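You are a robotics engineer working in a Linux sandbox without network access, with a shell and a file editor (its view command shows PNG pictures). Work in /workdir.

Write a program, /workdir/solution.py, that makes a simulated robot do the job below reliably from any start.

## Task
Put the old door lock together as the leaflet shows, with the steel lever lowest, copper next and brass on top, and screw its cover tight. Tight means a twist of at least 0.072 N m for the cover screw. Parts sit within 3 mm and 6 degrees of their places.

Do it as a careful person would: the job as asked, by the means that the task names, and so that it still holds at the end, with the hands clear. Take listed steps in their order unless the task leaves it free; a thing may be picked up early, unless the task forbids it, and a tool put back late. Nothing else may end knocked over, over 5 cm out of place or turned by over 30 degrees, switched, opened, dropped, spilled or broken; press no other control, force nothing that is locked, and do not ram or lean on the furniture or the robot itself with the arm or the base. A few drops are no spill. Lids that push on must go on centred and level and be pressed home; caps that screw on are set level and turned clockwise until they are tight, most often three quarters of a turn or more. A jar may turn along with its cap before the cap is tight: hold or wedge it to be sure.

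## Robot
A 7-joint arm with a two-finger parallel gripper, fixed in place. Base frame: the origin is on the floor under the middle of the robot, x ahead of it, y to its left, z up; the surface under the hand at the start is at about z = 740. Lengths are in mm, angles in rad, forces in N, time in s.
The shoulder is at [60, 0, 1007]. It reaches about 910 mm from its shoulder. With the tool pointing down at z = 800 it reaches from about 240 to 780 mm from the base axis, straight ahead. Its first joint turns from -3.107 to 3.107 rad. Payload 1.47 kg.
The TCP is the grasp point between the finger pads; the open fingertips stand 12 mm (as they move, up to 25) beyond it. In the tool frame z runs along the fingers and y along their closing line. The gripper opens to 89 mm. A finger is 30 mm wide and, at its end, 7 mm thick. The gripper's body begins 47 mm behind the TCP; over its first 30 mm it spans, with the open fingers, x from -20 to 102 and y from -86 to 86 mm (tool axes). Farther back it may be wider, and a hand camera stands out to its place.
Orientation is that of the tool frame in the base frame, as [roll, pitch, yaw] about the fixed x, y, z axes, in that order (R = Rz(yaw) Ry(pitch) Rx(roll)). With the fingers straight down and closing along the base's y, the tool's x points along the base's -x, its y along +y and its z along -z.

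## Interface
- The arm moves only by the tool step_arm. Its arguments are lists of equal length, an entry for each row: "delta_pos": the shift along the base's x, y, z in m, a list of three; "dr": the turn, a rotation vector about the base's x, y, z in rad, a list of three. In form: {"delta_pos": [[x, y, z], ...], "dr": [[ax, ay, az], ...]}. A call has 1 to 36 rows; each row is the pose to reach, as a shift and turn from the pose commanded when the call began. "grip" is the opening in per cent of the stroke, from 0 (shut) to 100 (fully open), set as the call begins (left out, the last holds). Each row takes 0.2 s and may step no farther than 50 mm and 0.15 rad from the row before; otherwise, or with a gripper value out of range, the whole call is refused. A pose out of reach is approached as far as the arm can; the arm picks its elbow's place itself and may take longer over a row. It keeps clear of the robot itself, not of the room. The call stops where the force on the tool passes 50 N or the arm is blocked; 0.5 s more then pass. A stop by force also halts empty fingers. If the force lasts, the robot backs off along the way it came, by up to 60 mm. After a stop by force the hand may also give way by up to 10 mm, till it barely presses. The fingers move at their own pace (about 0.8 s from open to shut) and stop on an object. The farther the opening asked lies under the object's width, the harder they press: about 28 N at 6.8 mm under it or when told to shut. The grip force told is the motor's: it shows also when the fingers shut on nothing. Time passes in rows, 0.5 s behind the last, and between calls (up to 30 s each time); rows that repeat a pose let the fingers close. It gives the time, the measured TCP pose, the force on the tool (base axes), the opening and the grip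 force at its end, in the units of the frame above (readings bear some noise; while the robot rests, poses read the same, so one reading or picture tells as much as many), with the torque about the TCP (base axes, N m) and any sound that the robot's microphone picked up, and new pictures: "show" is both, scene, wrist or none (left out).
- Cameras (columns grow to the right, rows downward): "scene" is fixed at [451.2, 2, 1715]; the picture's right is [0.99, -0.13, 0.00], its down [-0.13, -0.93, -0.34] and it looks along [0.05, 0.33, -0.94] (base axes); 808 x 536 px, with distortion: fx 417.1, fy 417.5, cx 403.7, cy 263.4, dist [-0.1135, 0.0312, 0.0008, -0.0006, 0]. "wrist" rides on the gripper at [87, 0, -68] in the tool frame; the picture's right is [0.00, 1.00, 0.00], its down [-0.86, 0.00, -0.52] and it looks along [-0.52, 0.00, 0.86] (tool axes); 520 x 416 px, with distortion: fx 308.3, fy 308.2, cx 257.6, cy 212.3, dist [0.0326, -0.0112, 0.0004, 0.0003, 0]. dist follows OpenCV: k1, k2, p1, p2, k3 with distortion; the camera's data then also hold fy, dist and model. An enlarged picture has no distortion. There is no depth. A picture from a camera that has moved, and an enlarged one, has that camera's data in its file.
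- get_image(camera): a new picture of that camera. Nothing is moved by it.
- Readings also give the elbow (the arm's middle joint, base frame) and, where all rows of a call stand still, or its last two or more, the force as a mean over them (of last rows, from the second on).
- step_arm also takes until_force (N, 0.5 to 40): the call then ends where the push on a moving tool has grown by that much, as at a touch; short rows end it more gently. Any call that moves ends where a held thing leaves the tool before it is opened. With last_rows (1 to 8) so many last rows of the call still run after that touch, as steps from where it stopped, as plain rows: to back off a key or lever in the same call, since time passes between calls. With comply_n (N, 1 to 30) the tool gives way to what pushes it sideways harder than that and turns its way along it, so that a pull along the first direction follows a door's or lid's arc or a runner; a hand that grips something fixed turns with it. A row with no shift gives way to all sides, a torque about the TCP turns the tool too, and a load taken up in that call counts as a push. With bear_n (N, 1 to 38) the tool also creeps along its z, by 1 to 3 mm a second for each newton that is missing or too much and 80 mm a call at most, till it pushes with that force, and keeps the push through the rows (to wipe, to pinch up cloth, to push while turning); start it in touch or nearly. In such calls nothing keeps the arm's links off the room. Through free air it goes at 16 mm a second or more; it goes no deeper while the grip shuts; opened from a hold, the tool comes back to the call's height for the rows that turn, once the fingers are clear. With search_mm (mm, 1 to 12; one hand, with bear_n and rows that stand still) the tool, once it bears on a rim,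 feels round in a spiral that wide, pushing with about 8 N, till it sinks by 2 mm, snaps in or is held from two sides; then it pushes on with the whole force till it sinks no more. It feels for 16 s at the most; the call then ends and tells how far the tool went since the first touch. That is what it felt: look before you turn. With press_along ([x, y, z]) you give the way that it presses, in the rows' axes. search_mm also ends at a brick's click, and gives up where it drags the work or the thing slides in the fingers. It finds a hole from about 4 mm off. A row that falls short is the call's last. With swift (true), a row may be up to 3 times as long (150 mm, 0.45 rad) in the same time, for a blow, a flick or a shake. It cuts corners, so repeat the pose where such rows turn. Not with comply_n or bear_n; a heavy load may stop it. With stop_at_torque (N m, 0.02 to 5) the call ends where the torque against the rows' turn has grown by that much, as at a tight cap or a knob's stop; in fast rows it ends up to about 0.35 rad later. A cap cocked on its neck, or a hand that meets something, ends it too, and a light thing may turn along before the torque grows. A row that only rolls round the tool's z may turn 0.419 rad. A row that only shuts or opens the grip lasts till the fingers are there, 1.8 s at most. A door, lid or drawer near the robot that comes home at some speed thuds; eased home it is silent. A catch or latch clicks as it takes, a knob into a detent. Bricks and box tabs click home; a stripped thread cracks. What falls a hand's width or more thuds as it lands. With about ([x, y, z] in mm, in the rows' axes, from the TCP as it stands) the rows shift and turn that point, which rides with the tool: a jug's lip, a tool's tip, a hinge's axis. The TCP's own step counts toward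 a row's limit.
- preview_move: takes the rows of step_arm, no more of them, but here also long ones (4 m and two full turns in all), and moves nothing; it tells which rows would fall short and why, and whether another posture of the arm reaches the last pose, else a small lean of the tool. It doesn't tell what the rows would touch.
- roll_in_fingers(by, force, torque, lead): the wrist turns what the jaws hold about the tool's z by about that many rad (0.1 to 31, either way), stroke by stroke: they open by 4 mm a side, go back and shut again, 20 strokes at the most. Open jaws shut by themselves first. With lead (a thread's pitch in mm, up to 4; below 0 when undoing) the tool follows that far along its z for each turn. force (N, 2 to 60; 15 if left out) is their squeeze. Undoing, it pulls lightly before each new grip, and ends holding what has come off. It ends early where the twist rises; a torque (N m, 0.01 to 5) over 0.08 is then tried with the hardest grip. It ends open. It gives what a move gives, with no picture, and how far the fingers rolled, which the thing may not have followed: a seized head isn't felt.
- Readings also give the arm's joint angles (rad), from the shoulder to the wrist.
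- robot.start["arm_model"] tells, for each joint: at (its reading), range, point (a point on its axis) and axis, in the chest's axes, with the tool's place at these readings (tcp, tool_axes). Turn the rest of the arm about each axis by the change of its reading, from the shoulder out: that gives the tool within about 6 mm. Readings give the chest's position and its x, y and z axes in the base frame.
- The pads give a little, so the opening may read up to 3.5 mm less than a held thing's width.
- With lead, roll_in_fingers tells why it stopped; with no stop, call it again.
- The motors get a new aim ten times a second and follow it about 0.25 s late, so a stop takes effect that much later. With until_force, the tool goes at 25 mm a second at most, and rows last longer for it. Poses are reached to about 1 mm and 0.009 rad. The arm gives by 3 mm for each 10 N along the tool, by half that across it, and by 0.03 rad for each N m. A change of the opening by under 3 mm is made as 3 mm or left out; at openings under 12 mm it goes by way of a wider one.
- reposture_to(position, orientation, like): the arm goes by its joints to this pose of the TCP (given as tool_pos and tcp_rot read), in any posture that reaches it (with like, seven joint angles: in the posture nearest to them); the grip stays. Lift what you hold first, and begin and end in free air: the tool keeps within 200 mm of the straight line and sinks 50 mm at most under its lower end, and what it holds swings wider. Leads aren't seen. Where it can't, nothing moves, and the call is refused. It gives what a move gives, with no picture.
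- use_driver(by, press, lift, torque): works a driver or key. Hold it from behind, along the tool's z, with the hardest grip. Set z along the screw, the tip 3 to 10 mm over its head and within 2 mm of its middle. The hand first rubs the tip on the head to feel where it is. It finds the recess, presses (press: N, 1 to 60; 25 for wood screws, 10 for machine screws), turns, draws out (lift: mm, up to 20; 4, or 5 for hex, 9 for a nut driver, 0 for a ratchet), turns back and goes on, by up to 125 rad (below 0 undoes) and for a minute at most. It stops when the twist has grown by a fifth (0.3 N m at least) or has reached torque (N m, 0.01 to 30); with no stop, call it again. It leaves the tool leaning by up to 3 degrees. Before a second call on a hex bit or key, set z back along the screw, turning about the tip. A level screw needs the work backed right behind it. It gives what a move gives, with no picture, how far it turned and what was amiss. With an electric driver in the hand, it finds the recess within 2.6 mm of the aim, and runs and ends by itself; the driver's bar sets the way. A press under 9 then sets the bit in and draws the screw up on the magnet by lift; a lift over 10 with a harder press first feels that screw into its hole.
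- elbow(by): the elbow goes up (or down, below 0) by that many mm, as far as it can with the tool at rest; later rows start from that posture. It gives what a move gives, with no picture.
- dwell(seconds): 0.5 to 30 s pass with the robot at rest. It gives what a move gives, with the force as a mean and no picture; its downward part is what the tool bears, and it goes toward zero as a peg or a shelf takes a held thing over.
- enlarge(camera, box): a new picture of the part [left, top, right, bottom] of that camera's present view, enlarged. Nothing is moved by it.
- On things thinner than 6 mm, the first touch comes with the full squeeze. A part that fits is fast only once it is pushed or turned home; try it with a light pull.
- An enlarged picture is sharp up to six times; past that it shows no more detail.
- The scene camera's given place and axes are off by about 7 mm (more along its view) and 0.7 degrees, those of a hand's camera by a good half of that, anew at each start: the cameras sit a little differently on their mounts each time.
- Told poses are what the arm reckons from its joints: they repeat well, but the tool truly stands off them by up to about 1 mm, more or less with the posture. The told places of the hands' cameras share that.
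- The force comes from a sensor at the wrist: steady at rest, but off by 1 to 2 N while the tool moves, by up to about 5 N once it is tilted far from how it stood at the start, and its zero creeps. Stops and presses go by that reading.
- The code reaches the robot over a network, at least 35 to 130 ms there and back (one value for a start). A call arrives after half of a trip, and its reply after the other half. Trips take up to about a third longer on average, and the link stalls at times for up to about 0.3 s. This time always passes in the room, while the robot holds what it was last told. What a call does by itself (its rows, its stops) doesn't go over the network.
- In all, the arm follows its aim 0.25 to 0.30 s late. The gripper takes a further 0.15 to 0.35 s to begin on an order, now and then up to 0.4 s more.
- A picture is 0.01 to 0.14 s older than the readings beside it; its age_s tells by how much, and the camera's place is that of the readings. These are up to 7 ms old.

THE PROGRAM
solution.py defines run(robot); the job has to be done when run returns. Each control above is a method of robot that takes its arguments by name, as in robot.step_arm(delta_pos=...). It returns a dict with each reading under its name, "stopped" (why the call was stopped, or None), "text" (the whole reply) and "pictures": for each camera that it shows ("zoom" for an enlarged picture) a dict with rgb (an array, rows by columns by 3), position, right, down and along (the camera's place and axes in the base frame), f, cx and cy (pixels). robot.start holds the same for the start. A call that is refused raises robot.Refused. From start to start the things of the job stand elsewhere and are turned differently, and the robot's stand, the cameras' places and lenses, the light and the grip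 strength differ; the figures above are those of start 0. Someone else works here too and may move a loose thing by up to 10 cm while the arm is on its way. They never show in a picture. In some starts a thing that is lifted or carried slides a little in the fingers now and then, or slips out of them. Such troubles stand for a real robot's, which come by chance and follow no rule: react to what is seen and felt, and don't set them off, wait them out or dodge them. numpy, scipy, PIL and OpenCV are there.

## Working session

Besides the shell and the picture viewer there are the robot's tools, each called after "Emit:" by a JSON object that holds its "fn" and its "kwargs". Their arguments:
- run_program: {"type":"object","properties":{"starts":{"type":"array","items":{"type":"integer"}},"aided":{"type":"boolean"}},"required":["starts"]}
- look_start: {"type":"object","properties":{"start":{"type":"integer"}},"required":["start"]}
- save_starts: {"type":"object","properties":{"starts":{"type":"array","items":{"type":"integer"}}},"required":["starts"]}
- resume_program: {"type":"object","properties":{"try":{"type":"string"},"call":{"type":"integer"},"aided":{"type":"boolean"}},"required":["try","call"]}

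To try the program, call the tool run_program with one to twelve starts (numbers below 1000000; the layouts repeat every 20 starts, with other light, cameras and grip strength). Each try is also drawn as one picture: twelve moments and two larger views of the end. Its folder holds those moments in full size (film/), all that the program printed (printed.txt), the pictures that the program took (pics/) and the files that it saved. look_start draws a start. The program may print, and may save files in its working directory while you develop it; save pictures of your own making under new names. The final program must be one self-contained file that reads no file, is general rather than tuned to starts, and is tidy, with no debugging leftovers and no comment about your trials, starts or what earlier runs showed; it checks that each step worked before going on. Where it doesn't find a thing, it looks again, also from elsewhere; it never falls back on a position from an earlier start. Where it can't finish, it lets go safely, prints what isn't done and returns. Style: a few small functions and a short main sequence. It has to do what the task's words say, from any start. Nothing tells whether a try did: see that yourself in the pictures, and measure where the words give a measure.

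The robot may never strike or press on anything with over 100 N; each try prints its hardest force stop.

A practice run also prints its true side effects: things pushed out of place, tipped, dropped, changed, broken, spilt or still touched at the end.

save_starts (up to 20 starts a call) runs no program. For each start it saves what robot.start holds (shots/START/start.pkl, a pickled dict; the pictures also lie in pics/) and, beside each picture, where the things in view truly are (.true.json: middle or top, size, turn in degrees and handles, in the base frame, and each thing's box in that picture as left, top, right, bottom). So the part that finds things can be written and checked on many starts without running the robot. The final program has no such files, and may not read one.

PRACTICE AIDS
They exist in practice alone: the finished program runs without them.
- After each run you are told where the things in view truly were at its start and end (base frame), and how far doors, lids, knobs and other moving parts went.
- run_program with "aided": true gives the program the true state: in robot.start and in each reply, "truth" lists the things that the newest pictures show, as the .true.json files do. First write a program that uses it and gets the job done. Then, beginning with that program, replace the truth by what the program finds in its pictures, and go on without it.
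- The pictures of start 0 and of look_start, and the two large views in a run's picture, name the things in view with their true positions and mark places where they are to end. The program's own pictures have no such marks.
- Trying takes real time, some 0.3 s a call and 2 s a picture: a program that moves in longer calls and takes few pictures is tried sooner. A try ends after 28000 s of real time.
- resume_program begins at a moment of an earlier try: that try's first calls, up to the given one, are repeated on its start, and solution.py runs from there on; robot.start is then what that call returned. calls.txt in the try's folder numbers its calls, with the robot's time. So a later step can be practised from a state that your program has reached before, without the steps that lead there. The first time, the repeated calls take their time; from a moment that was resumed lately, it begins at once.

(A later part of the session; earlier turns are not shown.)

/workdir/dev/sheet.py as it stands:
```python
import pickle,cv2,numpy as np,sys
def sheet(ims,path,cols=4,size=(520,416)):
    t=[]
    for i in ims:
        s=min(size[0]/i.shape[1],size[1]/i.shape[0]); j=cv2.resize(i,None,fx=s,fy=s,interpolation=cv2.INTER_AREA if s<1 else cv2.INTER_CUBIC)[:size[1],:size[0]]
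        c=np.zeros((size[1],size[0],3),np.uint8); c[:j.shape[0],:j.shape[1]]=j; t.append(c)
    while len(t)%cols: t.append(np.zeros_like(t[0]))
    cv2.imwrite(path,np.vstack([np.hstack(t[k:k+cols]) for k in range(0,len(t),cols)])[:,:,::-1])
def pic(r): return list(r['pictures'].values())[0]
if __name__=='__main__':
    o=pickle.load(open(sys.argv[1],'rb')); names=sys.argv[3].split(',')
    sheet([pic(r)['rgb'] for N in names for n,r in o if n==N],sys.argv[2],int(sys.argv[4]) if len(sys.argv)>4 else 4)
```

```bash
cd /workdir; cat src/a_shapes.py src/b_vision.py
```

```text
"""Puts the old door lock together as its leaflet shows.

Every part is found by fitting a model of its edges to pictures of the wrist camera, measured again
in the fingers just over its place, let down until it touches, and checked by depth and by sight.
Lengths are in mm, angles in degrees, poses are 4 x 4 matrices in the base frame.
"""
from dataclasses import dataclass, field, replace
from itertools import cycle, product

import cv2
import numpy as np
from numpy.linalg import inv, norm
from scipy.optimize import least_squares
from scipy.spatial.transform import Rotation


# ---------------------------------------------------------------- poses and solids

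def pose(x=0, y=0, z=0, *turn):
    """A shift, and a turn given as a rotation vector."""
    T = np.eye(4)
    T[:3, 3] = x, y, z
    if turn:
        T[:3, :3] = Rotation.from_rotvec(turn, degrees=True).as_matrix()
    return T


def spin(angle):
    return pose(0, 0, 0, 0, 0, angle)


def raised(T, height):
    return pose(0, 0, height) @ T


def turn_of(T):
    return Rotation.from_matrix(T[:3, :3]).as_rotvec(degrees=True)


def apply(T, points):
    return np.asarray(points, float) @ T[:3, :3].T + T[:3, 3]


def unit(v):
    return v / np.maximum(norm(v, axis=-1, keepdims=True), 1e-9)


def bearing(v):
    return np.degrees(np.arctan2(v[1], v[0]))


def wrap(angle, period=360):
    return (angle + period / 2) % period - period / 2


def rect(x0, x1, y0, y1):
    return np.array([(x0, y0), (x1, y0), (x1, y1), (x0, y1)], float)


def oval(x, y, width, height=None):
    a = np.linspace(0, 2 * np.pi, 32, endpoint=False)
    return np.c_[x + np.cos(a) * width / 2, y + np.sin(a) * (height or width) / 2]


def loft(*levels):
    """A body through (outline, z) levels; outlines run anticlockwise."""
    return np.array([np.c_[outline, np.full(len(outline), z)] for outline, z in levels], float)


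def prism(outline, z0, z1):
    return loft((outline, z0), (outline, z1))


def box(x0, x1, y0, y1, z0, z1):
    return prism(rect(x0, x1, y0, y1), z0, z1)


def lathe(x, y, *profile):
    """A round body through (diameter, z) levels."""
    return loft(*[(oval(x, y, diameter), z) for diameter, z in profile])


def rod(x, y, diameter, z0, z1):
    return lathe(x, y, (diameter, z0), (diameter, z1))


def upright(body):
    return body[..., [0, 2, 1]] * [1, -1, 1]


def edges(body, sign):
    """Each edge of a body as its two ends and the normals of its two faces."""
    after = np.roll(body, -1, 1)
    sides = sign * unit(np.cross(after[:-1] - body[1:], after[1:] - body[:-1]))
    cap = np.broadcast_to(unit(np.cross(body[0], after[0]).sum(0)), body[:1].shape)
    faces = np.concatenate([-cap, sides, cap])
    rings = np.stack([body, after, faces[:-1], faces[1:]], 2)
    ribs = np.stack([body[:-1], body[1:], np.roll(sides, 1, 1), sides], 2)
    return np.concatenate([rings.reshape(-1, 4, 3), ribs.reshape(-1, 4, 3)])


class Shape:
    """Points along the edges of some bodies, and a grid of cells that tells what they hide."""

    def __init__(self, solids, holes=(), cell=0.5):
        self.cell, bodies = cell, [(body, 1) for body in solids] + [(body, -1) for body in holes]
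        found = np.concatenate([edges(*body) for body in bodies])
        counts = np.ceil(norm(found[:, 1] - found[:, 0], axis=1) / (3 * cell) + 1e-6).astype(int)
        shares = np.concatenate([(np.arange(n) + 0.5) / n for n in counts])[:, None]
        found = np.repeat(found, counts, 0)
        self.points = found[:, 0] + shares * (found[:, 1] - found[:, 0])
        self.steps = (found[:, 1] - found[:, 0]) / np.repeat(counts, counts)[:, None]
        self.normals = found[:, 2:]
        self.low, self.high = self.points.min(0) - 2 * cell, self.points.max(0) + 2 * cell
        self.bounds = self.low, self.high
        self.middle, self.radius = (self.low + self.high) / 2, norm(self.high - self.low) / 2
        self.cells = np.zeros(np.ceil((self.high - self.low) / cell).astype(int) + 1, np.uint8)
        for body, sign in bodies:
            self.fill((body - self.low) / cell, int(sign > 0))

    def fill(self, body, value):
        axis = np.ptp(body[0], axis=0).argmin()
        body = body[np.argsort(body[:, 0, axis])]
        levels, layers = body[:, 0, axis], np.moveaxis(self.cells, axis, 0)
        for k in range(int(levels[0] + 0.99), int(levels[-1] + 1.01)):
            place = np.interp(k, levels, np.arange(len(levels)))
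            i = min(int(place), len(levels) - 2)
            outline = np.delete(body[i] + (place - i) * (body[i + 1] - body[i]), axis, 1)
            corners = np.rint(outline[:, ::-1] * 16).astype(np.int32)
            layers[k] = cv2.fillPoly(layers[k].copy(), [corners], value, shift=4)

    def at(self, T):
        return apply(T, self.points[::2])

    def holds(self, points):
        i = np.clip(np.rint((points - self.low) / self.cell).astype(int), 0, np.array(self.cells.shape) - 1)
        return self.cells[i[..., 0], i[..., 1], i[..., 2]] > 0

    def hides(self, points, eye):
        rays = eye - points + 1e-6
        a, b = (self.low - points) / rays, (self.high - points) / rays
        first = np.maximum(np.minimum(a, b).max(1), 2 * self.cell / norm(rays, axis=1))
        last = np.minimum(np.maximum(a, b).min(1), 1)
        hit = last > first
        shares = np.linspace(first[hit], last[hit], 30)[..., None]
        hit[hit] = self.holds(points[hit] + shares * rays[hit]).any(0)
        return hit

    def outline(self, T, eye, others=()):
        """The edge points that show from the eye, past the (shape, pose) pairs in others."""
        own_eye = apply(inv(T), eye)
        front = np.einsum('nkc,nc->nk', self.normals, own_eye - self.points) > 0
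        sharp = (self.normals[:, 0] * self.normals[:, 1]).sum(1) < 0.8
        i = np.flatnonzero((front[:, 0] != front[:, 1]) | (sharp & front[:, 0]))
        points = self.points[i] + 1.4 * self.cell * unit((self.normals[i] * front[i, :, None]).sum(1))
        hidden = self.hides(points, own_eye)
        for shape, place in others:
            hidden |= shape.hides(apply(inv(place) @ T, points), apply(inv(place), eye))
        return i[~hidden]


# ---------------------------------------------------------------- the lock

FLOOR = 21  # the case's frame has its origin on its floor, this far over the bench
DOWELS = (-60, 49), (64, -47)
SCREW_AT, PIVOT_AT, HUB_AT, KEY_AT = (-36, 9), (30, -16), (32, 30), (4, -42)


def case_shape():
    wall = [(-75, -58), (75, -58), (75, 58), (-75, 58), (-75, 39.8), (-71, 39.8), (-71, 54), (71, 54),
            (71, -54), (-71, -54), (-71, -29.9), (-75, -29.9)]
    jig = [box(-95, 95, -78, 78, -FLOOR, -4), box(-30, 30, 58, 72, -4, 6.5), box(-30, 30, -72, -58, -4, 6.5)]
    shell = [box(-75, 75, -58, 58, -4, 0), prism(wall, 0, 16), box(-75, -71, -2.1, 20.1, 0, 16)]
    face = [box(-78, -75, a, b, -4, 16) for a, b in ((-70, -29.9), (-2.1, 20.1), (39.8, 70))]
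    fittings = [rod(*SCREW_AT, 11, 0, 16), lathe(*PIVOT_AT, (6, 0), (6, 13), (3.6, 16)),
                rod(*HUB_AT, 27.2, 0, 3.2), rod(*KEY_AT, 12, 0, 2.6), box(0, 3, 22, 38, 0, 6.7),
                rod(23.5, 13.5, 4, 0, 11), rod(40.5, 13.5, 4, 0, 11),
                box(-18, -14, 21.3, 26.3, 0, 10), box(-18, -14, 33.7, 38.7, 0, 10)]
    for dowel in DOWELS:
        fittings += [rod(*dowel, 9, 0, 16), lathe(*dowel, (4.4, 16), (4.4, 20), (2.2, 22.2))]
    holes = [rod(*SCREW_AT, 5, 4, 16), rod(*HUB_AT, 22.8, 0, 3.2), rod(*KEY_AT, 7.2, 0, 2.6)]
    return Shape(jig + shell + face + fittings, holes)


def lever_shape(belly, gate):
    outline = [(-70, -12), (-42, -12), (-32, -belly), (-18, -belly), (-8, -12), (5, -10), (10, -4), (10, 4),
               (5, 10), (-8, 12), (-70, 12)]
    window = [(-61.8, -4.35), (-40.1, -4.35), (-40.1, 4.35), (-48, 4.35), (-48, gate), (-53.7, gate),
              (-53.7, 4.35), (-61.8, 4.35)]
    return Shape([prism(outline, 0, 3)], [prism(window, 0, 3), rod(0, 0, 6.8, 0, 3)])


def cover_shape():
    a = np.linspace(-2.5, 2.5, 15)
    keyhole = np.r_[np.c_[np.cos(a), np.sin(a)] * 3.4 + KEY_AT, [(-9.3, -40.05), (-9.3, -43.95)]]
    solids = [box(-75, 75, -58, 58, 0, 3.2), box(-18, 17.3, -8, -1, 3.2, 15),
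              lathe(*HUB_AT, (22, 3.2), (22, 13), (20, 15))]
    holes = [rod(*HUB_AT, 12, 0, 15), rod(*SCREW_AT, 5.6, 0, 3.2), prism(keyhole, 0, 3.5)]
    return Shape(solids, holes + [rod(*dowel, 5.2, 0, 3.2) for dowel in DOWELS])


CASE, COVER = case_shape(), cover_shape()
HUB = Shape([rod(0, 0, 22, 0, 15.3), rod(0, 0, 15.6, 15.3, 18.8), box(-3, 3, -19.5, 19.5, 5.8, 13.8)],
            [box(-4.2, 4.2, -4.2, 4.2, 0, 18.8)])
DEAD_BOLT = Shape([box(-65.5, -31.6, -12.8, 12.8, 0, 13.5), box(-31.6, 65.5, -10, 10, 0, 3),
                   lathe(-0.6, 0, (5, 3), (5, 13), (3, 15))], [box(44.5, 56.4, -3.5, 3.5, 0, 3)])
LATCH = Shape([loft((rect(-42, -6.4, -9.05, 9.05), 0), (rect(-31.4, -6.4, -9.05, 9.05), 13.5)),
               box(-6.4, 36.5, -3, 3, 0, 7), box(36.5, 42, -11, 11, 0, 12)])
SCREW = Shape([rod(0, 0, 5, 0, 15.5), lathe(0, 0, (8.6, 15.5), (8.6, 18.7), (6.6, 20))])
ROSE = Shape([lathe(0, 0, (46, 0), (46, 7.5), (42, 9.3), (30, 11.1))], [rod(0, 0, 23.1, 1.5, 11.1)])
KEY = Shape([rod(0, 0, 6, 0, 45), rod(0, 0, 8, 23, 25.5), upright(prism(oval(0, 55, 28, 22), -2, 2))],
            [upright(prism(oval(0, 55, 17, 11), -2, 2))])
KNOB = Shape([lathe(0, 0, (4, 0), (7, 1.6)), box(-4, 4, -4, 4, 1.6, 27.5), rod(0, 0, 17.8, 27.5, 45),
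              lathe(0, 0, (18, 45), (43, 51.4), (45.6, 52.8), (50.2, 58.3), (50.2, 59.7), (39.5, 70.3), (36.5, 71.4),
                    (20, 73.6))])
DRIVER = Shape([lathe(0, 0, *profile)[..., [2, 0, 1]] for profile in (
    [(1.8, 0), (5.2, 2), (6, 3.8), (6, 15.7)], [(6, 15.7), (6, 100)],
    [(12, 100), (20, 101.7), (24.3, 104.5), (26.3, 109.5), (24.4, 119), (25, 126)],
    [(25, 126), (30.3, 141), (32.2, 153), (33, 195), (27, 200), (14, 203.5)])])
RACK = Shape([box(-100, 100, -25, 25, 0, 24)])
LEAFLET = Shape([loft(*[(rect(-210, 210, 0.52 * z, 193 - z / 5), z) for z in np.linspace(0, 266, 25)])], cell=1.5)
FINGER = Shape([box(-15.5, 15.5, -0.3, 7.5, 0, 41), loft((rect(-7, 7, 0, 14), 7), (rect(-8, 8, 0, 15), 35)),
                loft((rect(-16, 16, -1, 14), 41), (rect(-18, 18, -1, 45), 75))])


# ---------------------------------------------------------------- seeing

class Picture:
    def __init__(self, data, mount):
        self.rgb, self.f = data['rgb'], data['f']
        self.lens = np.array([[self.f, 0, data['cx']], [0, data.get('fy', self.f), data['cy']], [0, 0, 1]])
        if 'dist' in data:
            self.rgb = cv2.undistort(self.rgb, self.lens, np.array(data['dist']))
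        axes = Rotation.from_matrix(np.c_[data['right'], data['down'], data['along']])
        self.camera = pose(*data['position'], *axes.as_rotvec(degrees=True)) @ mount
        soft = cv2.GaussianBlur(self.rgb.astype(np.float32), (0, 0), 1.0)
        self.slopes = [cv2.Sobel(soft, -1, 1, 0) / 8, cv2.Sobel(soft, -1, 0, 1) / 8]
        self.grain = 4 * np.median(norm(self.slopes[0], axis=2)) + 0.3

    def project(self, points):
        """Pixels of points given in the camera's frame."""
        return (points / np.maximum(points[..., 2:], 1) @ self.lens.T)[..., :2]

    def outline(self, shape, T, others):
        i = shape.outline(T, self.camera[:3, 3], others)
        pixels = self.project(apply(inv(self.camera) @ T, shape.points[i]))
        return i[((pixels > 3) & (pixels < np.array(self.rgb.shape[1::-1]) - 4)).all(1)]

    def directions(self, blur, wide):
        """How much more clearly an edge runs through each pixel than all about it, for each of twelve directions."""
        gx, gy = self.slopes
        strength = (gx * gx + gy * gy).sum(2) + self.grain ** 2
        sharp = (gy * gy - gx * gx).sum(2) / strength, -2 * (gx * gy).sum(2) / strength
        cos, sin = (cv2.GaussianBlur(c, (0, 0), blur) - cv2.blur(c, (int(wide) | 1,) * 2) for c in sharp)
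        return [np.float32(cos * np.cos(a) + sin * np.sin(a)) for a in np.arange(12) * np.pi / 6]


def nearest_edges(picture, shape, i, C, reach):
    """For points i of a shape at C in the camera's frame: the nearest edge's pixel, normal, clearness and length."""
    points = apply(C, shape.points[i])
    pixels, scale = picture.project(points), picture.f / points[:, 2]
    steps = picture.project(apply(C, shape.points[i] + shape.steps[i])) - pixels
    along = unit(steps)
    across = along[:, ::-1] * [1, -1]
    spread = np.maximum(reach * scale, 1.0)
    half = int(2.5 * np.median(spread)) + 2
    offsets = np.arange(-half, half + 1)
    lines = np.float32(pixels[:, None] + offsets[:, None] * across[:, None])
    gx, gy = (cv2.remap(slope, lines, None, cv2.INTER_LINEAR) for slope in picture.slopes)
    steep, skew = (norm(gx * d[:, None, :1] + gy * d[:, None, 1:], axis=2) for d in (across, along))
    a, b, c = steep[:, :-2], steep[:, 1:-1], steep[:, 2:]
    offsets = offsets[1:-1] + np.clip((c - a) / np.maximum(2 * (2 * b - a - c), 1e-6), -0.5, 0.5)
    clear = np.maximum(b - 1.5 * skew[:, 1:-1], 0) ** 2
    clear = (b >= a) * (b > c) * clear / (clear + picture.grain ** 2) * np.exp(-0.5 * (offsets / spread[:, None]) ** 2)
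    best = np.arange(len(i)), clear.argmax(1)
    return pixels + offsets[best][:, None] * across, across / scale[:, None], clear[best], norm(steps, axis=1) / scale


def adjust(shape, views, place, x, sigma, reach):
    """Refines x, expected within sigma of zero, till the shape at place(x, picture) lies on the views' edges.

    Views are (picture, edge points) pairs. Returns x and the share of the outline that the pictures bear out.
    """
    for reach in np.geomspace(reach, 0.25, 8):
        normal, pull = np.diag(sigma ** -2.0), -x / sigma ** 2
        borne = whole = 1e-6
        for picture, i in views:
            edge, across, clear, length = nearest_edges(picture, shape, i, place(x, picture), reach)
            misses = np.array([((picture.project(apply(place(x + d, picture), shape.points[i])) - edge) * across).sum(1)
                               for d in np.eye(len(x) + 1, len(x), -1) * 0.01])
            slopes = (misses[1:] - misses[0]) / 0.01
            weighted = slopes * clear * length / (10 * np.maximum(reach, norm(across, axis=1)) ** 2)
            normal, pull = normal + weighted @ slopes.T, pull - weighted @ misses[0]
            borne, whole = borne + clear @ length, whole + length.sum()
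        x = x + np.linalg.solve(normal, pull)
    return x, borne / whole if whole > 15 else 0.0


def guesses(picture, shape, frame, T, sigma, others, count):
    """Tries the two freest shifts and the freest turn of a frame that carries the shape at T.

    Returns the offsets at which the outline meets most edges, with their scores, and the step between tries.
    """
    shifts, turn = np.argsort(sigma[:3])[1:], 3 + np.argmax(sigma[3:])
    to_camera, carried = inv(picture.camera) @ frame, inv(frame) @ T
    scale = picture.f / max(apply(to_camera @ carried, shape.middle)[2], 50)
    step = np.clip(sigma[:3].max() / 12, 0.4, 0.4 * np.sqrt(shape.radius))
    grids = [np.arange(-n, n + 1) * step for n in np.int32(2.5 * sigma[shifts] / step)]
    sweep = min(180, 2.5 * sigma[turn])
    angles = np.linspace(-sweep, sweep, 2 * int(np.radians(sweep) * shape.radius / (2 * step)) + 3)
    directions, axes = picture.directions(0.6 * step * scale, (25 + 3 * step) * scale), to_camera[:3, shifts]
    unlikely = np.add.outer((grids[1] / sigma[shifts[1]]) ** 2, (grids[0] / sigma[shifts[0]]) ** 2)
    tries = []
    for angle in angles:
        x = np.eye(6)[turn] * angle
        C = to_camera @ pose(*x) @ carried
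        i = picture.outline(shape, picture.camera @ C, others)
        points = apply(C, shape.points[i])
        steps = picture.project(apply(C, shape.points[i] + shape.steps[i])) - picture.project(points)
        lengths = np.cumsum(np.r_[1e-9, norm(steps, axis=1)])
        score = np.zeros(unlikely.shape, np.float32)
        for k in np.searchsorted(lengths, np.linspace(0, lengths[-1], 92)[1:-1])[:90 * len(i)] - 1:
            H = picture.lens @ np.c_[axes * step, points[k] + axes @ [grids[0][0], grids[1][0]]]
            direction = directions[round(bearing(steps[k]) / 15) % 12]
            score += cv2.warpPerspective(direction, H, score.shape[::-1], flags=cv2.WARP_INVERSE_MAP)
        score = score / 90 - 0.005 * (unlikely + (angle / sigma[turn]) ** 2)
        peaks = np.argwhere(score == cv2.dilate(score, np.ones((7, 7))))
        for row, column in peaks[np.argsort(-score[tuple(peaks.T)])[:count]]:
            x[shifts] = grids[0][column], grids[1][row]
            tries.append((score[row, column], x.copy()))
    best, ends = [], np.array([shape.low, shape.high])
    for score, x in sorted(tries, key=lambda t: -t[0]):
        if len(best) < count and all(norm(apply(pose(*x) @ carried, ends) - apply(pose(*y) @ carried, ends)) > 4 * step
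                                     for _, y in best):
            best.append((score, x))
    return best, step


def locate(pictures, shape, T, sigma, others=(), frame=None):
    """Where a shape expected at T is, and how well it fits; sigma is the doubt along and about a frame's axes."""
    frame = T @ pose(*shape.middle) if frame is None else frame
    sigma, carried = np.maximum(sigma, 1e-3), inv(frame) @ T
    starts, step = guesses(pictures[0], shape, frame, T, sigma, others, 3)
    fits = [(T, 0.0)]
    for _, x in starts:
        views = [(p, p.outline(shape, frame @ pose(*x) @ carried, others)) for p in pictures]
        x, fit = adjust(shape, [view for view in views if len(view[1])],
                        lambda x, picture: inv(picture.camera) @ frame @ pose(*x) @ carried, x, sigma, 1.2 * step)
        fits.append((frame @ pose(*x) @ carried, fit - 0.003 * ((x / sigma) ** 2).sum()))
    return max(fits, key=lambda found: found[1])
```

```bash
cd /workdir; cat src/c_arm.py src/debug.py src/drop.py
```

```text
# ---------------------------------------------------------------- the hand

DOWN = pose(0, 0, 0, 180, 0, 0)
UP = np.array([0.0, 0.0, 1.0])
STROKE = 89.0


class Trouble(Exception):
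    """A step did not work."""


def hand_pose(point, heading, lean=(0, 0, 0)):
    """The tool pointing down with its camera toward heading, then leant by a level rotation vector."""
    return pose(*point, *lean) @ spin(heading) @ DOWN


def lean_of(T):
    axis = np.cross(-UP, T[:3, 2])
    return unit(axis) * np.degrees(np.arctan2(norm(axis), -T[2, 2]))


def heading_of(T):
    return bearing((pose(0, 0, 0, *-lean_of(T)) @ T)[:3, 0])


def wrist_roll(T):
    """The camera's side, counted from the side away from the robot; the wrist cannot pass 180."""
    return wrap(heading_of(T) - bearing(T[:3, 3]))


def path(start, goal, pace):
    """Poses pace mm apart on a straight line, with the wrist turning the way that its joint allows."""
    shift, lean = (goal - start)[:3, 3], lean_of(goal) - lean_of(start)
    roll = wrist_roll(goal) - wrist_roll(start) + wrap(bearing(goal[:3, 3]) - bearing(start[:3, 3]))
    count = int(max(norm(shift) / pace, (abs(roll) + norm(lean)) / 7)) + 1
    return [hand_pose(start[:3, 3] + share * shift, heading_of(start) + share * roll, lean_of(start) + share * lean)
            for share in np.linspace(0, 1, count + 1)[1:]]


def fingertips(width):
    """How far the fingertips stand beyond the TCP; they swing on 60 mm links."""
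    return np.sqrt(60 ** 2 - (width / 2 - 7) ** 2) - 35.1


def hand_boxes(width):
    """The room that fingers, links, body and camera take, as pairs of corners in the tool's frame."""
    gap, tip = width / 2, fingertips(width)
    right = np.array([[(-15, gap, tip - 41), (15, gap + 7, tip)], [(-6, gap, tip - 41), (6, gap + 13, tip - 7)],
                      [(-20, 0, -77), (20, max(65, gap + 42), tip - 45)], [(-20, 0, -77), (102, 25, -47)],
                      [(-45, 0, -200), (102, 50, -77)]])
    return np.sort(np.concatenate([right, right * [1, -1, 1]]), axis=1)


def clash(T, boxes, points, margin):
    """How many of the points lie in or near boxes carried at T."""
    points = apply(inv(T), points)
    return sum(((points > low - margin) & (points < high + margin)).all(1).sum() for low, high in boxes)


def bottom(T, boxes):
    """The height of the lowest corner of boxes carried at T."""
    return T[2, 3] + (np.array(boxes) * T[2, :3]).min(1).sum(1).min()


class Hand:
    def __init__(self, robot):
        self.robot, self.mount = robot, np.eye(4)
        self.read(robot.start)
        start = Picture(robot.start['pictures']['wrist'], self.mount)
        self.told_camera, self.lens = inv(self.pose) @ start.camera, start.lens
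        self.size = np.array(start.rgb.shape[1::-1])
        self.shoulder = np.add(robot.start['chest position'], robot.start['arm_model']['point'][1])

    def read(self, reply):
        """Takes in a reply; tells whether its call ran to the end."""
        self.reply, self.width = reply, reply['width']
        self.pose = pose(*reply['tool_pos'], *Rotation.from_euler('xyz', reply['tcp_rot']).as_rotvec(degrees=True))
        return not reply['stopped']

    def reaches(self, T):
        wrist = apply(inv(T), self.shoulder) + [0, 0, 247]
        return np.hypot(norm(wrist[:2]) - 76, wrist[2]) < 638 and abs(wrist_roll(T)) < 160

    def follow(self, poses, **options):
        """Runs through poses as seen from the measured one; tells whether nothing stopped the hand."""
        origin = self.pose
        for k in range(0, len(poses), 30):
            rows = poses[k:k + 30]
            shifts = [((T - origin)[:3, 3] / 1000).tolist() for T in rows]
            turns = [np.radians(turn_of(T @ inv(origin))).tolist() for T in rows]
            if not self.read(self.robot.step_arm(delta_pos=shifts, dr=turns, **options)):
                return False
            origin = rows[-1]
        return True

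    def run_along(self, poses):
        if not self.follow(poses + poses[-1:] * 2):
            raise Trouble(self.reply['stopped'])
        if norm((self.pose - poses[-1])[:3, 3]) + norm(turn_of(inv(self.pose) @ poses[-1])) > 10:
            raise Trouble('the arm fell short')

    def go(self, goal, pace=30):
        self.run_along(path(self.pose, goal, pace))

    def rise(self, height):
        goal = raised(self.pose, height)
        return self.follow(path(self.pose, goal, 8) + [goal] * 2)

    def settle(self, goal):
        """Goes to a pose and corrects what the readings show to be left over."""
        for _ in range(5):
            self.go(goal, pace=10)
            left = inv(goal) @ self.pose
            if norm(left[:2, 3]) < 0.2 and abs(left[2, 3]) < 0.4 and norm(turn_of(left)) < 0.2:
                break

    def lower(self, goal, beyond=0, up=UP):
        """Comes down the line through goal till it touches, at most so far beyond; returns the way left to goal."""
        start = (self.pose - goal)[:3, 3] @ up
        for height in np.linspace(start, -beyond, int(abs(start + beyond) / 9) + 2)[1:]:
            if not self.follow(path(self.pose, pose(*height * up) @ goal, 2), until_force=4):
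                break
        return (self.pose - goal)[:3, 3] @ up

    def turn(self, angle, **options):
        """Turns clockwise, as seen from above; tells whether nothing stopped the hand."""
        shares = np.r_[np.linspace(0, 1, int(abs(angle) / 8.55) + 2)[1:], 1]
        turns = np.outer(shares, -UP * np.radians(angle))
        return self.read(self.robot.step_arm(delta_pos=(0 * turns).tolist(), dr=turns.tolist(), **options))

    def lift_elbow(self):
        """Brings the elbow up and away from the robot's body, with the tool at rest."""
        for _ in range(8):
            height = self.reply['elbow'][2]
            self.read(self.robot.elbow(by=100))
            if self.reply['elbow'][2] < height + 1:
                break

    def grip(self, width):
        if abs(min(width, STROKE) - self.width) > 3:
            self.follow([self.pose] * 3, grip=float(min(width / STROKE * 100, 100)))

    def holds(self):
        """Whether something is between the fingers once they are at rest."""
        self.follow([self.pose] * 5)
        return self.width > 1.5

    def fingers(self):
        return [(FINGER, self.pose @ spin(side) @ pose(0, self.width / 2, fingertips(self.width), 0, 180, 0))
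                for side in (0, 180)]

    def look(self, points=None, margin=0.0):
        """A picture that frames the points with margin mm about them, or the camera's whole view."""
        low, high = np.zeros(2), self.size
        if points is not None:
            seen = apply(inv(self.pose @ self.told_camera @ self.mount), points)
            depth = np.maximum(seen[:, 2:], 20)
            pixels = np.clip((seen / depth @ self.lens.T)[:, :2], 0, self.size)
            span = np.ptp(pixels, axis=0) + 2 * margin * self.lens[0, 0] / depth.mean()
            half = self.size * np.clip((span / self.size).max(), 1 / 6, 1) / 2
            middle = np.clip((pixels.min(0) + pixels.max(0)) / 2, half, self.size - half)
            low, high = middle - half, middle + half
        reply = self.robot.enlarge(camera='wrist', box=[int(v) for v in (*low, *high)])
        return Picture(reply['pictures']['zoom'], self.mount)

    def viewpoint(self, target, distance):
        """The pose that has the camera straight over the target, with the fingers out of the way."""
        T = hand_pose((0, 0, 0), bearing(target)) @ pose(0, 0, 0, 0, 24, 0)
        T[:3, 3] = target + distance * UP - T[:3, :3] @ self.told_camera[:3, 3]
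        return T


# ================================================================ development only
import pickle, time, traceback
np.set_printoptions(precision=2, suppress=True, linewidth=200)
_locate, _run, LOG, _B = locate, run, [], []
SHAPES = {'CASE': CASE, 'COVER': COVER, 'HUB': HUB, 'DEAD_BOLT': DEAD_BOLT, 'LATCH': LATCH, 'SCREW': SCREW, 'ROSE': ROSE, 'KEY': KEY, 'KNOB': KNOB, 'RACK': RACK, 'DRIVER': DRIVER, 'FINGER': FINGER, 'LEAFLET': LEAFLET}
def _name(shape):
    for k, v in SHAPES.items():
        if v is shape: return k
    return 'LEVER%d' % round(-shape.low[1] - 1) if abs(shape.high[2] - 4) < .1 else 'X'
def _cf(T):
    c = _B[0].case.pose
    return T if c is None else inv(c) @ T
def locate(pictures, shape, T, sigma, others=(), frame=None):
    t = time.process_time()
    R, fit = _locate(pictures, shape, T, sigma, others, frame)
    n = len(LOG)
    LOG.append(dict(pictures=[(p.data, p.mount) for p in pictures], shape=_name(shape), T=T, sigma=sigma, others=[(_name(s), P) for s, P in others], frame=frame, R=R, fit=fit))
    print(f'      [{n}] {_name(shape)} fit {fit:.2f} at {apply(_cf(R), shape.middle).round()} moved {apply(_cf(R), shape.middle) - apply(_cf(T), shape.middle)} {turn_of(inv(T) @ R)} {time.process_time() - t:.1f}s')
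    return R, fit
_init = Picture.__init__
def _picture(self, data, mount):
    _init(self, data, mount)
    self.data, self.mount = dict(data, rgb=cv2.imencode('.jpg', data['rgb'], [cv2.IMWRITE_JPEG_QUALITY, 97, cv2.IMWRITE_JPEG_SAMPLING_FACTOR, cv2.IMWRITE_JPEG_SAMPLING_FACTOR_444])[1]), mount
Picture.__init__ = _picture
def _wrap(owner, name, before=None, after=None):
    f = getattr(owner, name) if owner else globals()[name]
    def g(*a, **k):
        if before: before(*a, **k)
        r = f(*a, **k)
        if after: after(r, *a, **k)
        return r
    setattr(owner, name, g) if owner else globals().__setitem__(name, g)
_N = [0]
def _st(h): r = h.reply; return f"t {r['time']} F {r['force']} M {r['moment']} w {r['width']}"
_wrap(Bench, '__init__', before=lambda s, r: _B.append(s))
_wrap(Hand, 'read', after=lambda r, h, reply: (not r and 'as much as was asked' not in reply['stopped'] and print('   STOP', reply['stopped'][:150], _st(h)), [print('   SOUND', l) for l in reply.get('text', '').split('\n') if l.startswith(('sound', 'heard'))]))
_wrap(Hand, 'lower', after=lambda r, h, goal, **k: print(f'   lowered {r:.2f}', apply(inv(goal), h.pose[:3, 3])[:2], _st(h)))
_wrap(Hand, 'turn', after=lambda r, h, a, **k: print('   stroke', _st(h)) if not k and a > 0 else k and print(f'   turn {a} tip', apply(inv(_B[0].parts[7].pose) @ h.pose, _B[0].held[:3, 3]), _st(h), h.reply['joint angles']))
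_wrap(Bench, 'calibrate', after=lambda r, b, rough: print('calibrated', b.case.pose[:3, 3], round(bearing(b.case.pose[:3, 0]), 2), b.hand.mount[:3, 3], turn_of(b.hand.mount)))
_wrap(Bench, 'look_over', before=lambda b, p, d: print('  over', np.round(p), d))
_wrap(Bench, 'survey', after=lambda r, b, w, *a: [print('  found', t.name, None if t.pose is None else (apply(t.pose, t.shape.middle).round(), round(bearing(t.pose[:3, 0])))) for t in w])
_wrap(Bench, 'plan', after=lambda r, b, t: print('   plan', r[0].tips, 'lean', lean_of(r[1]), 'roll', round(wrist_roll(t.pose @ r[1])), 'clash', [int(clash(t.pose @ r[1], hand_boxes(r[0].opening), b.obstacles(t), m)) for m in (1, 6)]))
_wrap(Bench, 'pick', before=lambda b, t: print('== pick', t.name, b.hand.reply['time']))
_wrap(Bench, 'put', before=lambda b, base, seat: print('== put', b.load.name, b.hand.reply['time']))
_wrap(Hand, 'lift_elbow', before=lambda h: print('   elbow', h.reply['elbow'], h.reply['joint angles']), after=lambda r, h: print('      ->', h.reply['elbow'], h.reply['joint angles']))
_wrap(Bench, 'inspect', after=lambda r, b, t: print('  inspected', t.name, apply(t.pose, t.shape.middle).round(1), 'z axis', t.pose[:3, 2], round(bearing(t.pose[:3, 0]))))
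_wrap(Bench, 'free_place', after=lambda r, b, t: print('   free place', _cf(r)[:3, 3]))
_wrap(Bench, 'check', before=lambda b, t, *a, **k: print('   check'))
_wrap(Bench, 'measure', before=lambda b, *a: _N.__setitem__(0, b.held), after=lambda r, b, *a: print('   held', apply(b.held, b.load.shape.middle) - apply(_N[0], b.load.shape.middle), turn_of(b.held @ inv(_N[0])), _st(b.hand)))
_wrap(None, 'run_down', before=lambda b, s: print('== run down', b.hand.reply['time']))
_wrap(None, 'sweep', before=lambda b, s: print('== sweep', b.hand.reply['time']))
_wrap(None, 'guesses', after=lambda r, p, shape, frame, T, sigma, o, c: sigma[5] > 500 and print('    guess', _name(shape), [(round(float(s), 2), *map(int, x[:2])) for s, x in r[0]]))
def _colour(r, picture, T):
    face = np.mgrid[-36:-8:2, -8:9:2, 3:4].reshape(3, -1).T
    c = np.median(cv2.remap(picture.rgb, np.float32(picture.project(apply(inv(picture.camera) @ T, face)))[None], None, cv2.INTER_LINEAR)[0], axis=0) + 1
    print('    colour', r, c, c[1:] / c[0])
_wrap(None, 'metal', after=_colour)
import builtins
def print(*a):
    with open('debug.txt', 'a') as f: builtins.print(*a, file=f)
    if str(a[0]).startswith(('Mishap', 'Not done', 'The lock', 'Traceback', 'DROP')): builtins.print(str(a[0])[:(900 if 'Trace' in a[0] else 90)])
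def run(robot):
    try:
        _run(robot)
    except Exception:
        print(traceback.format_exc())
    finally:
        pickle.dump(LOG, open('log.pkl', 'wb'))


# deliberate releases, to try the recovery
_rng = np.random.default_rng()
_plan = {n: _rng.uniform(0.05, 1) for n in ('hub', 'dead bolt', 'latch bolt', 'steel lever', 'copper lever', 'brass lever', 'cover', 'rose', 'screwdriver') if _rng.random() < 0.45}
_along = Hand.run_along
def _run_along(self, poses):
    b = _B[0]
    if b.load is not None and b.load.name in _plan and len(poses) > 4:
        share = _plan.pop(b.load.name); k = max(1, int(share * len(poses) * (0.5 if b.load is b.driver else 1)))
        _along(self, poses[:k])
        T = self.pose @ b.held
        print(f'DROP {b.load.name} share {share:.2f} at {apply(_cf(T), b.load.shape.middle).round()}')
        self.follow([self.pose] * 3, grip=min(100.0, (self.width + 8) / STROKE * 100))
        self.follow([self.pose] * 3, grip=0.0)
        raise Trouble('released')
    _along(self, poses)
Hand.run_along = _run_along
def run_down(bench, screw): pass
def sweep(bench, screw):
    heading = bearing(screw.pose[:3, 3]) + 152
    bench.travel(raised(pose(*apply(screw.pose, (0, 0, 20))) @ spin(heading - 180) @ pose(0, 0, 0, 0, -90, 0) @ inv(bench.held), 16))
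    return 1
```

```bash
cd /workdir; for s in 0 19 17; do echo "=========== $s"; grep -v '^      \[' runs/019_start$s/debug.txt | grep -v guess | awk '/== pick hub/{f=1} f' | cut -c1-170 | head -90; done; cat dev/show.py dev/raw.py
```

```text
=========== 0
== pick hub 185.8
   plan (0, 2, 5) lean [-0. -0.  0.] roll -148 clash [0, 0]
   lowered 0.44 [-0.66  0.6 ] t 212.9 F [0.4, -0.5, 0.2] M [0.09, 0.07, 0.03] w 30.7
   held [-0.56  1.22 -0.3 ] [ 0.14 -0.05  0.12] t 216.7 F [0.3, -0.2, -0.8] M [0.04, 0.05, 0.02] w 22.1
== put hub 216.7
   held [ 1.15 -1.28 -0.  ] [ 0.01 -0.03 -0.06] t 225.1 F [0.4, -0.8, -0.6] M [0.12, 0.06, 0.03] w 22.1
   lowered 0.67 [-0.09  0.13] t 238.9 F [0.3, -0.3, 0.4] M [0.03, 0.07, 0.03] w 22.1
   check
== pick dead bolt 242.6
   plan (3, 0, -1) lean [ 0. -0.  0.] roll 75 clash [0, 0]
   lowered 0.68 [-0.    0.17] t 256.4 F [-0.4, -0.7, 1.6] M [0.04, -0.05, 0.02] w 26.9
   held [0.34 0.91 0.09] [-0.09 -0.07  0.25] t 260.4 F [0.1, -0.2, -1.8] M [0.0, -0.02, 0.02] w 19.9
== put dead bolt 260.4
DROP dead bolt share 0.20 at [-245.   64.   33.]
Mishap with the dead bolt: released
== pick dead bolt 273.6
  over [-245.   64.] 260
  over [-210  130] 260
  over [-210  -70] 260
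  over [ 20 150] 260
  over [   0 -140] 260
  over [240 130] 260
  over [240 -90] 260
  found dead bolt (array([603., 486., 764.]), 141)
  inspected dead bolt [611.3 482.6 753.5] z axis [-0.02 -0.04  1.  ] 142
   plan (-45, 0, 1) lean [-17.93  -6.1    0.  ] roll -72 clash [13, 38]
   lowered 19.00 [-1.97  0.25] t 436.0 F [-0.9, -0.8, 1.5] M [-0.01, 0.04, 0.03] w 34.8
Mishap with the dead bolt: something was in the way of the fingers
== pick dead bolt 439.6
   plan (-45, 0, 1) lean [-17.73  12.2    0.  ] roll -76 clash [18, 45]
Mishap with the dead bolt: it was no longer where it had been seen
== pick dead bolt 450.2
  over [ 54. 214.] 220
  over [ 20 150] 220
  over [240 130] 220
  over [-210  130] 220
  over [240 -90] 220
  over [   0 -140] 220
  over [-210  -70] 220
  found dead bolt (array([642., 472., 790.]), 141)
  inspected dead bolt [653.2 474.8 775.4] z axis [-0.04 -0.04  1.  ] 142
   plan (-45, 0, 1) lean [-18.   0.   0.] roll -71 clash [19, 52]
   lowered 6.19 [-0.49 -0.78] t 601.3 F [0.0, -0.3, 0.6] M [-0.02, 0.13, 0.08] w 34.8
Mishap with the dead bolt: something was in the way of the fingers
== pick dead bolt 604.7
   plan (-45, 0, 1) lean [-17.73 -12.2    0.  ] roll -69 clash [15, 35]
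   lowered 3.79 [-0.26 -1.15] t 617.7 F [-0.5, -0.6, 1.2] M [-0.04, 0.02, 0.02] w 34.3
Mishap with the dead bolt: something was in the way of the fingers
== pick dead bolt 621.1
   plan (-45, 0, 1) lean [-18.   0.   0.] roll 109 clash [15, 36]
   lowered 4.17 [-0.44  1.22] t 639.7 F [-0.2, -0.7, 0.1] M [0.02, 0.05, 0.04] w 34.3
Mishap with the dead bolt: something was in the way of the fingers
== pick dead bolt 643.5
   plan (-45, 0, 1) lean [-17.73  12.2    0.  ] roll -73 clash [15, 44]
   lowered 5.37 [ 1.64 -0.2 ] t 661.7 F [0.6, -1.3, 0.7] M [0.0, 0.14, 0.04] w 34.3
Mishap with the dead bolt: something was in the way of the fingers
== pick dead bolt 665.3
   plan (-45, 0, 1) lean [-17.73  12.2    0.  ] roll 107 clash [18, 52]
   lowered 7.66 [-1.45  1.01] t 683.4 F [-0.1, -0.4, 0.5] M [0.01, 0.07, 0.03] w 34.3
Mishap with the dead bolt: something was in the way of the fingers
Not done: dead bolt, latch bolt, steel lever, copper lever, brass lever, cover, screw, rose, knob, key; the dead bolt could not be handled
=========== 19
== pick hub 208.8
   plan (0, 2, 5) lean [-0. -0.  0.] roll -17 clash [0, 0]
   lowered -0.04 [-0.93 -0.38] t 230.1 F [-0.6, -0.3, -0.2] M [0.05, -0.1, 0.02] w 31.3
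   held [ 0.03  0.82 -0.03] [ 0.03 -0.05 -0.04] t 234.2 F [-0.5, -0.2, -0.7] M [0.02, -0.09, 0.01] w 22.1
== put hub 234.2
   held [-0.48  0.09 -0.23] [-0.02 -0.09 -0.04] t 238.9 F [-0.4, -0.3, -0.6] M [0.04, -0.06, 0.02] w 22.1
   lowered 0.59 [0.17 0.09] t 253.5 F [-1.0, -0.4, 0.3] M [0.03, -0.1, 0.02] w 22.1
   check
== pick dead bolt 257.0
   plan (3, 0, -1) lean [ 0. -0.  0.] roll 70 clash [0, 0]
   lowered 0.48 [0.36 0.56] t 270.6 F [-0.6, 0.1, 0.0] M [-0.01, -0.08, 0.02] w 26.9
   held [ 0.    0.27 -0.09] [0.03 0.06 0.12] t 274.7 F [-0.5, 0.0, -1.8] M [-0.03, -0.12, 0.01] w 20.0
== put dead bolt 274.7
DROP dead bolt share 0.95 at [-20. -16.  32.]
Mishap with the dead bolt: released
== pick dead bolt 288.1
  over [-21. -16.] 260
  found dead bolt (array([402., 380., 774.]), -45)
  inspected dead bolt [401.6 380.  769.2] z axis [0.02 0.02 1.  ] -44
   plan (3, 0, -1) lean [ 0. -0.  0.] roll 93 clash [19, 259]
   lowered 15.76 [-0.3  1.3] t 343.2 F [-0.3, -1.3, -0.3] M [0.02, -0.12, 0.02] w 28.8
Mishap with the dead bolt: something was in the way of the fingers
== pick dead bolt 346.9
   plan (-45, 0, 1) lean [-11.6   18.13   0.  ] roll 86 clash [12, 108]
   lowered 7.65 [2.17 0.31] t 358.7 F [-0.5, -0.5, 0.2] M [0.07, -0.07, 0.03] w 33.6
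Mishap with the dead bolt: something was in the way of the fingers
== pick dead bolt 362.4
   plan (-45, 0, 1) lean [17.4  18.29 -0.  ] roll 91 clash [12, 71]
   lowered 5.97 [1.75 1.06] t 376.0 F [-0.3, -0.5, 0.0] M [0.07, -0.07, -0.03] w 34.5
Mishap with the dead bolt: something was in the way of the fingers
== pick dead bolt 379.5
   plan (-45, 0, 1) lean [17.73 12.2  -0.  ] roll -90 clash [12, 101]
   lowered 8.04 [-1.6  -0.39] t 397.5 F [-0.4, -0.7, 0.3] M [0.07, -0.12, -0.04] w 34.5
Mishap with the dead bolt: something was in the way of the fingers
== pick dead bolt 401.2
   plan (-45, 0, 1) lean [-11.6   18.13   0.  ] roll -94 clash [12, 107]
   lowered 6.61 [-1.58  0.08] t 415.0 F [-0.4, -0.9, 0.2] M [0.08, -0.04, 0.02] w 34.5
Mishap with the dead bolt: something was in the way of the fingers
== pick dead bolt 418.7
   plan (-45, 0, 1) lean [17.93  6.1  -0.  ] roll 89 clash [15, 124]
   lowered 10.61 [ 1.25 -0.21] t 437.1 F [-0.8, -0.5, -0.3] M [0.08, -0.14, -0.04] w 34.5
Mishap with the dead bolt: something was in the way of the fingers
== pick dead bolt 440.8
   plan (-45, 0, 1) lean [-17.93   6.1    0.  ] roll 87 clash [15, 136]
   lowered 12.48 [1.26 0.56] t 453.6 F [-0.5, -1.2, 1.3] M [0.09, -0.05, 0.04] w 34.5
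Mishap with the dead bolt: something was in the way of the fingers
Not done: dead bolt, latch bolt, steel lever, copper lever, brass lever, cover, screw, rose, knob, key; the dead bolt could not be handled
=========== 17
== pick hub 215.9
   plan (0, 2, 5) lean [-0. -0.  0.] roll -144 clash [0, 0]
   lowered -0.04 [-0.35  0.22] t 238.0 F [-0.2, 0.1, 0.0] M [-0.02, -0.02, -0.01] w 31.1
   held [ 0.37 -0.65 -0.06] [-0.04  0.04  0.05] t 242.0 F [-0.2, 0.6, -0.6] M [-0.08, -0.02, -0.02] w 22.0
== put hub 242.0
   STOP stopped in row 16: the held thing left the tool; the commanded pose is now the measured one t 247.6 F [-0.1, 0.2, -0.2] M [-0.04, -0.01, -0.03] w 0.0
Mishap with the hub: stopped in row 16: the held thing left the tool; the commanded pose is now the measured one
== pick hub 253.0
  over [97. 82.] 260
  found hub (array([570., 356., 751.]), 75)
  inspected hub [570.1 356.  750.6] z axis [-0.  0.  1.] 75
   plan (0, 2, 5) lean [-0. -0.  0.] roll 133 clash [0, 22]
   lowered 5.59 [-0.35  0.29] t 311.2 F [-0.3, 0.3, -0.2] M [-0.04, -0.03, -0.02] w 30.4
Mishap with the hub: something was in the way of the fingers
== pick hub 314.9
   plan (0, 2, 5) lean [ 5. -0.  0.] roll -47 clash [0, 19]
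   lowered 7.54 [0.7  0.33] t 332.8 F [-1.0, 0.5, 0.9] M [-0.11, -0.04, -0.03] w 30.8
Mishap with the hub: something was in the way of the fingers
== pick hub 336.5
   plan (0, 2, 5) lean [20. -0.  0.] roll -47 clash [0, 14]
   lowered -0.23 [0.13 0.37] t 348.9 F [0.2, -0.2, -0.1] M [0.03, 0.05, 0.0] w 30.8
   held [0.08 0.46 0.1 ] [ 0.03  0.05 -0.01] t 353.0 F [-0.3, 0.1, -0.7] M [-0.02, -0.03, -0.02] w 22.0
== put hub 353.0
   held [-0.38  0.69 -0.06] [ 0.05 -0.02 -0.02] t 359.1 F [-0.2, 0.1, -0.8] M [-0.02, -0.03, -0.02] w 22.0
   lowered 0.52 [0.46 0.28] t 373.9 F [-0.3, -0.4, 0.1] M [0.01, -0.05, -0.01] w 22.0
   check
== pick dead bolt 377.6
   plan (3, 0, -1) lean [ 0. -0.  0.] roll 86 clash [0, 0]
   lowered 0.61 [0.05 0.17] t 392.7 F [0.0, 0.4, -0.3] M [-0.08, 0.01, -0.01] w 26.2
   STOP stopped in row 5: the held thing left the tool; the commanded pose is now the measured one t 396.1 F [-0.3, 0.4, -0.7] M [-0.06, -0.04, -0.02] w 0.0
Mishap with the dead bolt: stopped in row 5: the held thing left the tool; the commanded pose is now the measured one
== pick dead bolt 401.4
  over [-250.   52.] 220
  over [-210  130] 220
  found dead bolt (array([291., 593., 749.]), -33)
  inspected dead bolt [291.3 592.7 748.5] z axis [0.03 0.04 1.  ] -33
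   plan (3, 0, -1) lean [ 0. -0.  0.] roll 84 clash [0, 0]
   lowered 0.90 [0.01 0.05] t 475.0 F [-0.4, -0.4, 0.8] M [-0.05, -0.05, -0.02] w 28.3
Mishap with the dead bolt: the fingers did not shut on it
== pick dead bolt 481.0
   plan (3, 0, -1) lean [ 0. -0.  0.] roll 84 clash [0, 0]
   lowered 1.13 [-0.03 -0.3 ] t 493.9 F [-0.2, 1.0, 1.5] M [-0.03, -0.02, 0.01] w 29.0
Mishap with the dead bolt: the fingers did not shut on it
== pick dead bolt 499.7
   plan (3, 0, -1) lean [ 0. -0.  0.] roll 84 clash [0, 0]
   lowered 1.03 [-1.03  0.26] t 512.1 F [-0.5, 0.2, 1.0] M [-0.06, -0.08, 0.0] w 28.7
Mishap with the dead bolt: the fingers did not shut on it
== pick dead bolt 518.1
   plan (3, 0, -1) lean [ 0. -0.  0.] roll 87 clash [0, 0]
   lowered 1.05 [-0.64  0.28] t 531.3 F [-0.7, 0.3, 1.2] M [-0.05, -0.06, 0.0] w 28.7
Mishap with the dead bolt: the fingers did not shut on it
== pick dead bolt 537.2
   plan (3, 0, -1) lean [ 0. -0.  0.] roll 88 clash [0, 0]
   lowered 0.78 [-0.04  0.24] t 550.0 F [-0.7, -0.3, 1.8] M [-0.1, -0.07, 0.0] w 28.7
Mishap with the dead bolt: the fingers did not shut on it
== pick dead bolt 556.1
   plan (3, 0, -1) lean [ 0. -0.  0.] roll 89 clash [0, 0]
   lowered 0.96 [-0.21 -0.31] t 569.0 F [-0.7, 0.0, 1.6] M [-0.07, -0.04, -0.01] w 28.7
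Mishap with the dead bolt: the fingers did not shut on it
== pick dead bolt 575.3
   plan (3, 0, -1) lean [ 0. -0.  0.] roll 91 clash [0, 0]
   lowered 1.29 [0.16 0.82] t 587.8 F [-0.3, 0.6, -0.3] M [-0.12, -0.02, -0.01] w 28.7
Mishap with the dead bolt: the fingers did not shut on it
Not done: dead bolt, latch bolt, steel lever, copper lever, brass lever, cover, screw, rose, knob, key; the dead bolt could not be handled
"""show.py RUN n,n,n [cols] : overlays of logged fits"""
import sys,pickle,glob
sys.path.insert(0,'/workdir/dev')
exec(''.join(open(f'/workdir/src/{f}.py').read() for f in ('a_shapes','b_vision')))
from sheet import sheet
np.set_printoptions(precision=2,suppress=True,linewidth=200)
LEVER14,LEVER15,LEVER16=lever_shape(13.6,6.9),lever_shape(14.7,7.7),lever_shape(16,8.4)
def log(run): return pickle.load(open(sorted(glob.glob(f"/workdir/runs/{run}/log.pkl") or glob.glob(f"/workdir/runs/{run}*/log.pkl"))[0],"rb"))
def pics(e): return [Picture(dict(d,rgb=cv2.imdecode(d['rgb'],1)),m) for d,m in e['pictures']]
def others(e): return [(globals()[n],P) for n,P in e['others'] if n in globals()]
def draw(pic,shape,T,oth=(),label=''):
    gain=min(3,230/np.percentile(pic.rgb,99))
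    im=cv2.resize(np.clip(pic.rgb*gain,0,255).astype(np.uint8),None,fx=2,fy=2,interpolation=cv2.INTER_CUBIC)
    i=pic.outline(shape,T,oth); C=inv(pic.camera)@T
    if len(i):
        w=nearest_edges(pic,shape,i,C,.25)[2]
        for u,k in zip(pic.project(apply(C,shape.points[i])),w): cv2.circle(im,(int(round((u[0]*2+.5)*4)),int(round((u[1]*2+.5)*4))),7,(0,255,0) if k>.3 else (255,0,255),-1,cv2.LINE_AA,2)
    cv2.putText(im,label,(8,34),0,1.1,(255,255,0),2)
    return im
if __name__=='__main__':
    L=log(sys.argv[1]); ims=[]
    for n in eval('['+sys.argv[2]+']'):
        e=L[n]
        for p in pics(e): ims.append(draw(p,globals()[e['shape']],e['R'],others(e),f"{n} {e['shape']} {e['fit']:.2f}"))
    cols=int(sys.argv[3]) if len(sys.argv)>3 else 3; w=min(1040,2000//cols)
    sheet(ims,'/workdir/pics/a.png',cols,(w,w*4//5))
"""raw.py RUN k,k,k cols : the k-th pictures that the program took"""
import sys,glob,cv2,numpy as np
sys.path.insert(0,'/workdir/dev')
from sheet import sheet
F=sorted(glob.glob(glob.glob(f'/workdir/runs/{sys.argv[1]}*')[0]+'/pics/*.png'),key=lambda f:int(f.split('/')[-1].split('_')[0]))
ims=[]
for k in eval('['+sys.argv[2]+']'):
    im=cv2.imread(F[k])[:,:,::-1]; im=np.ascontiguousarray(np.clip(im*min(3,240/np.percentile(im,99)),0,255).astype(np.uint8)); cv2.putText(im,str(k),(5,20),0,.6,(255,255,0),1); ims.append(im)
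cols=int(sys.argv[3]); w=min(1040,2000//cols)
sheet(ims,'/workdir/pics/a.png',cols,(w,w*4//5))
print(len(F))
```

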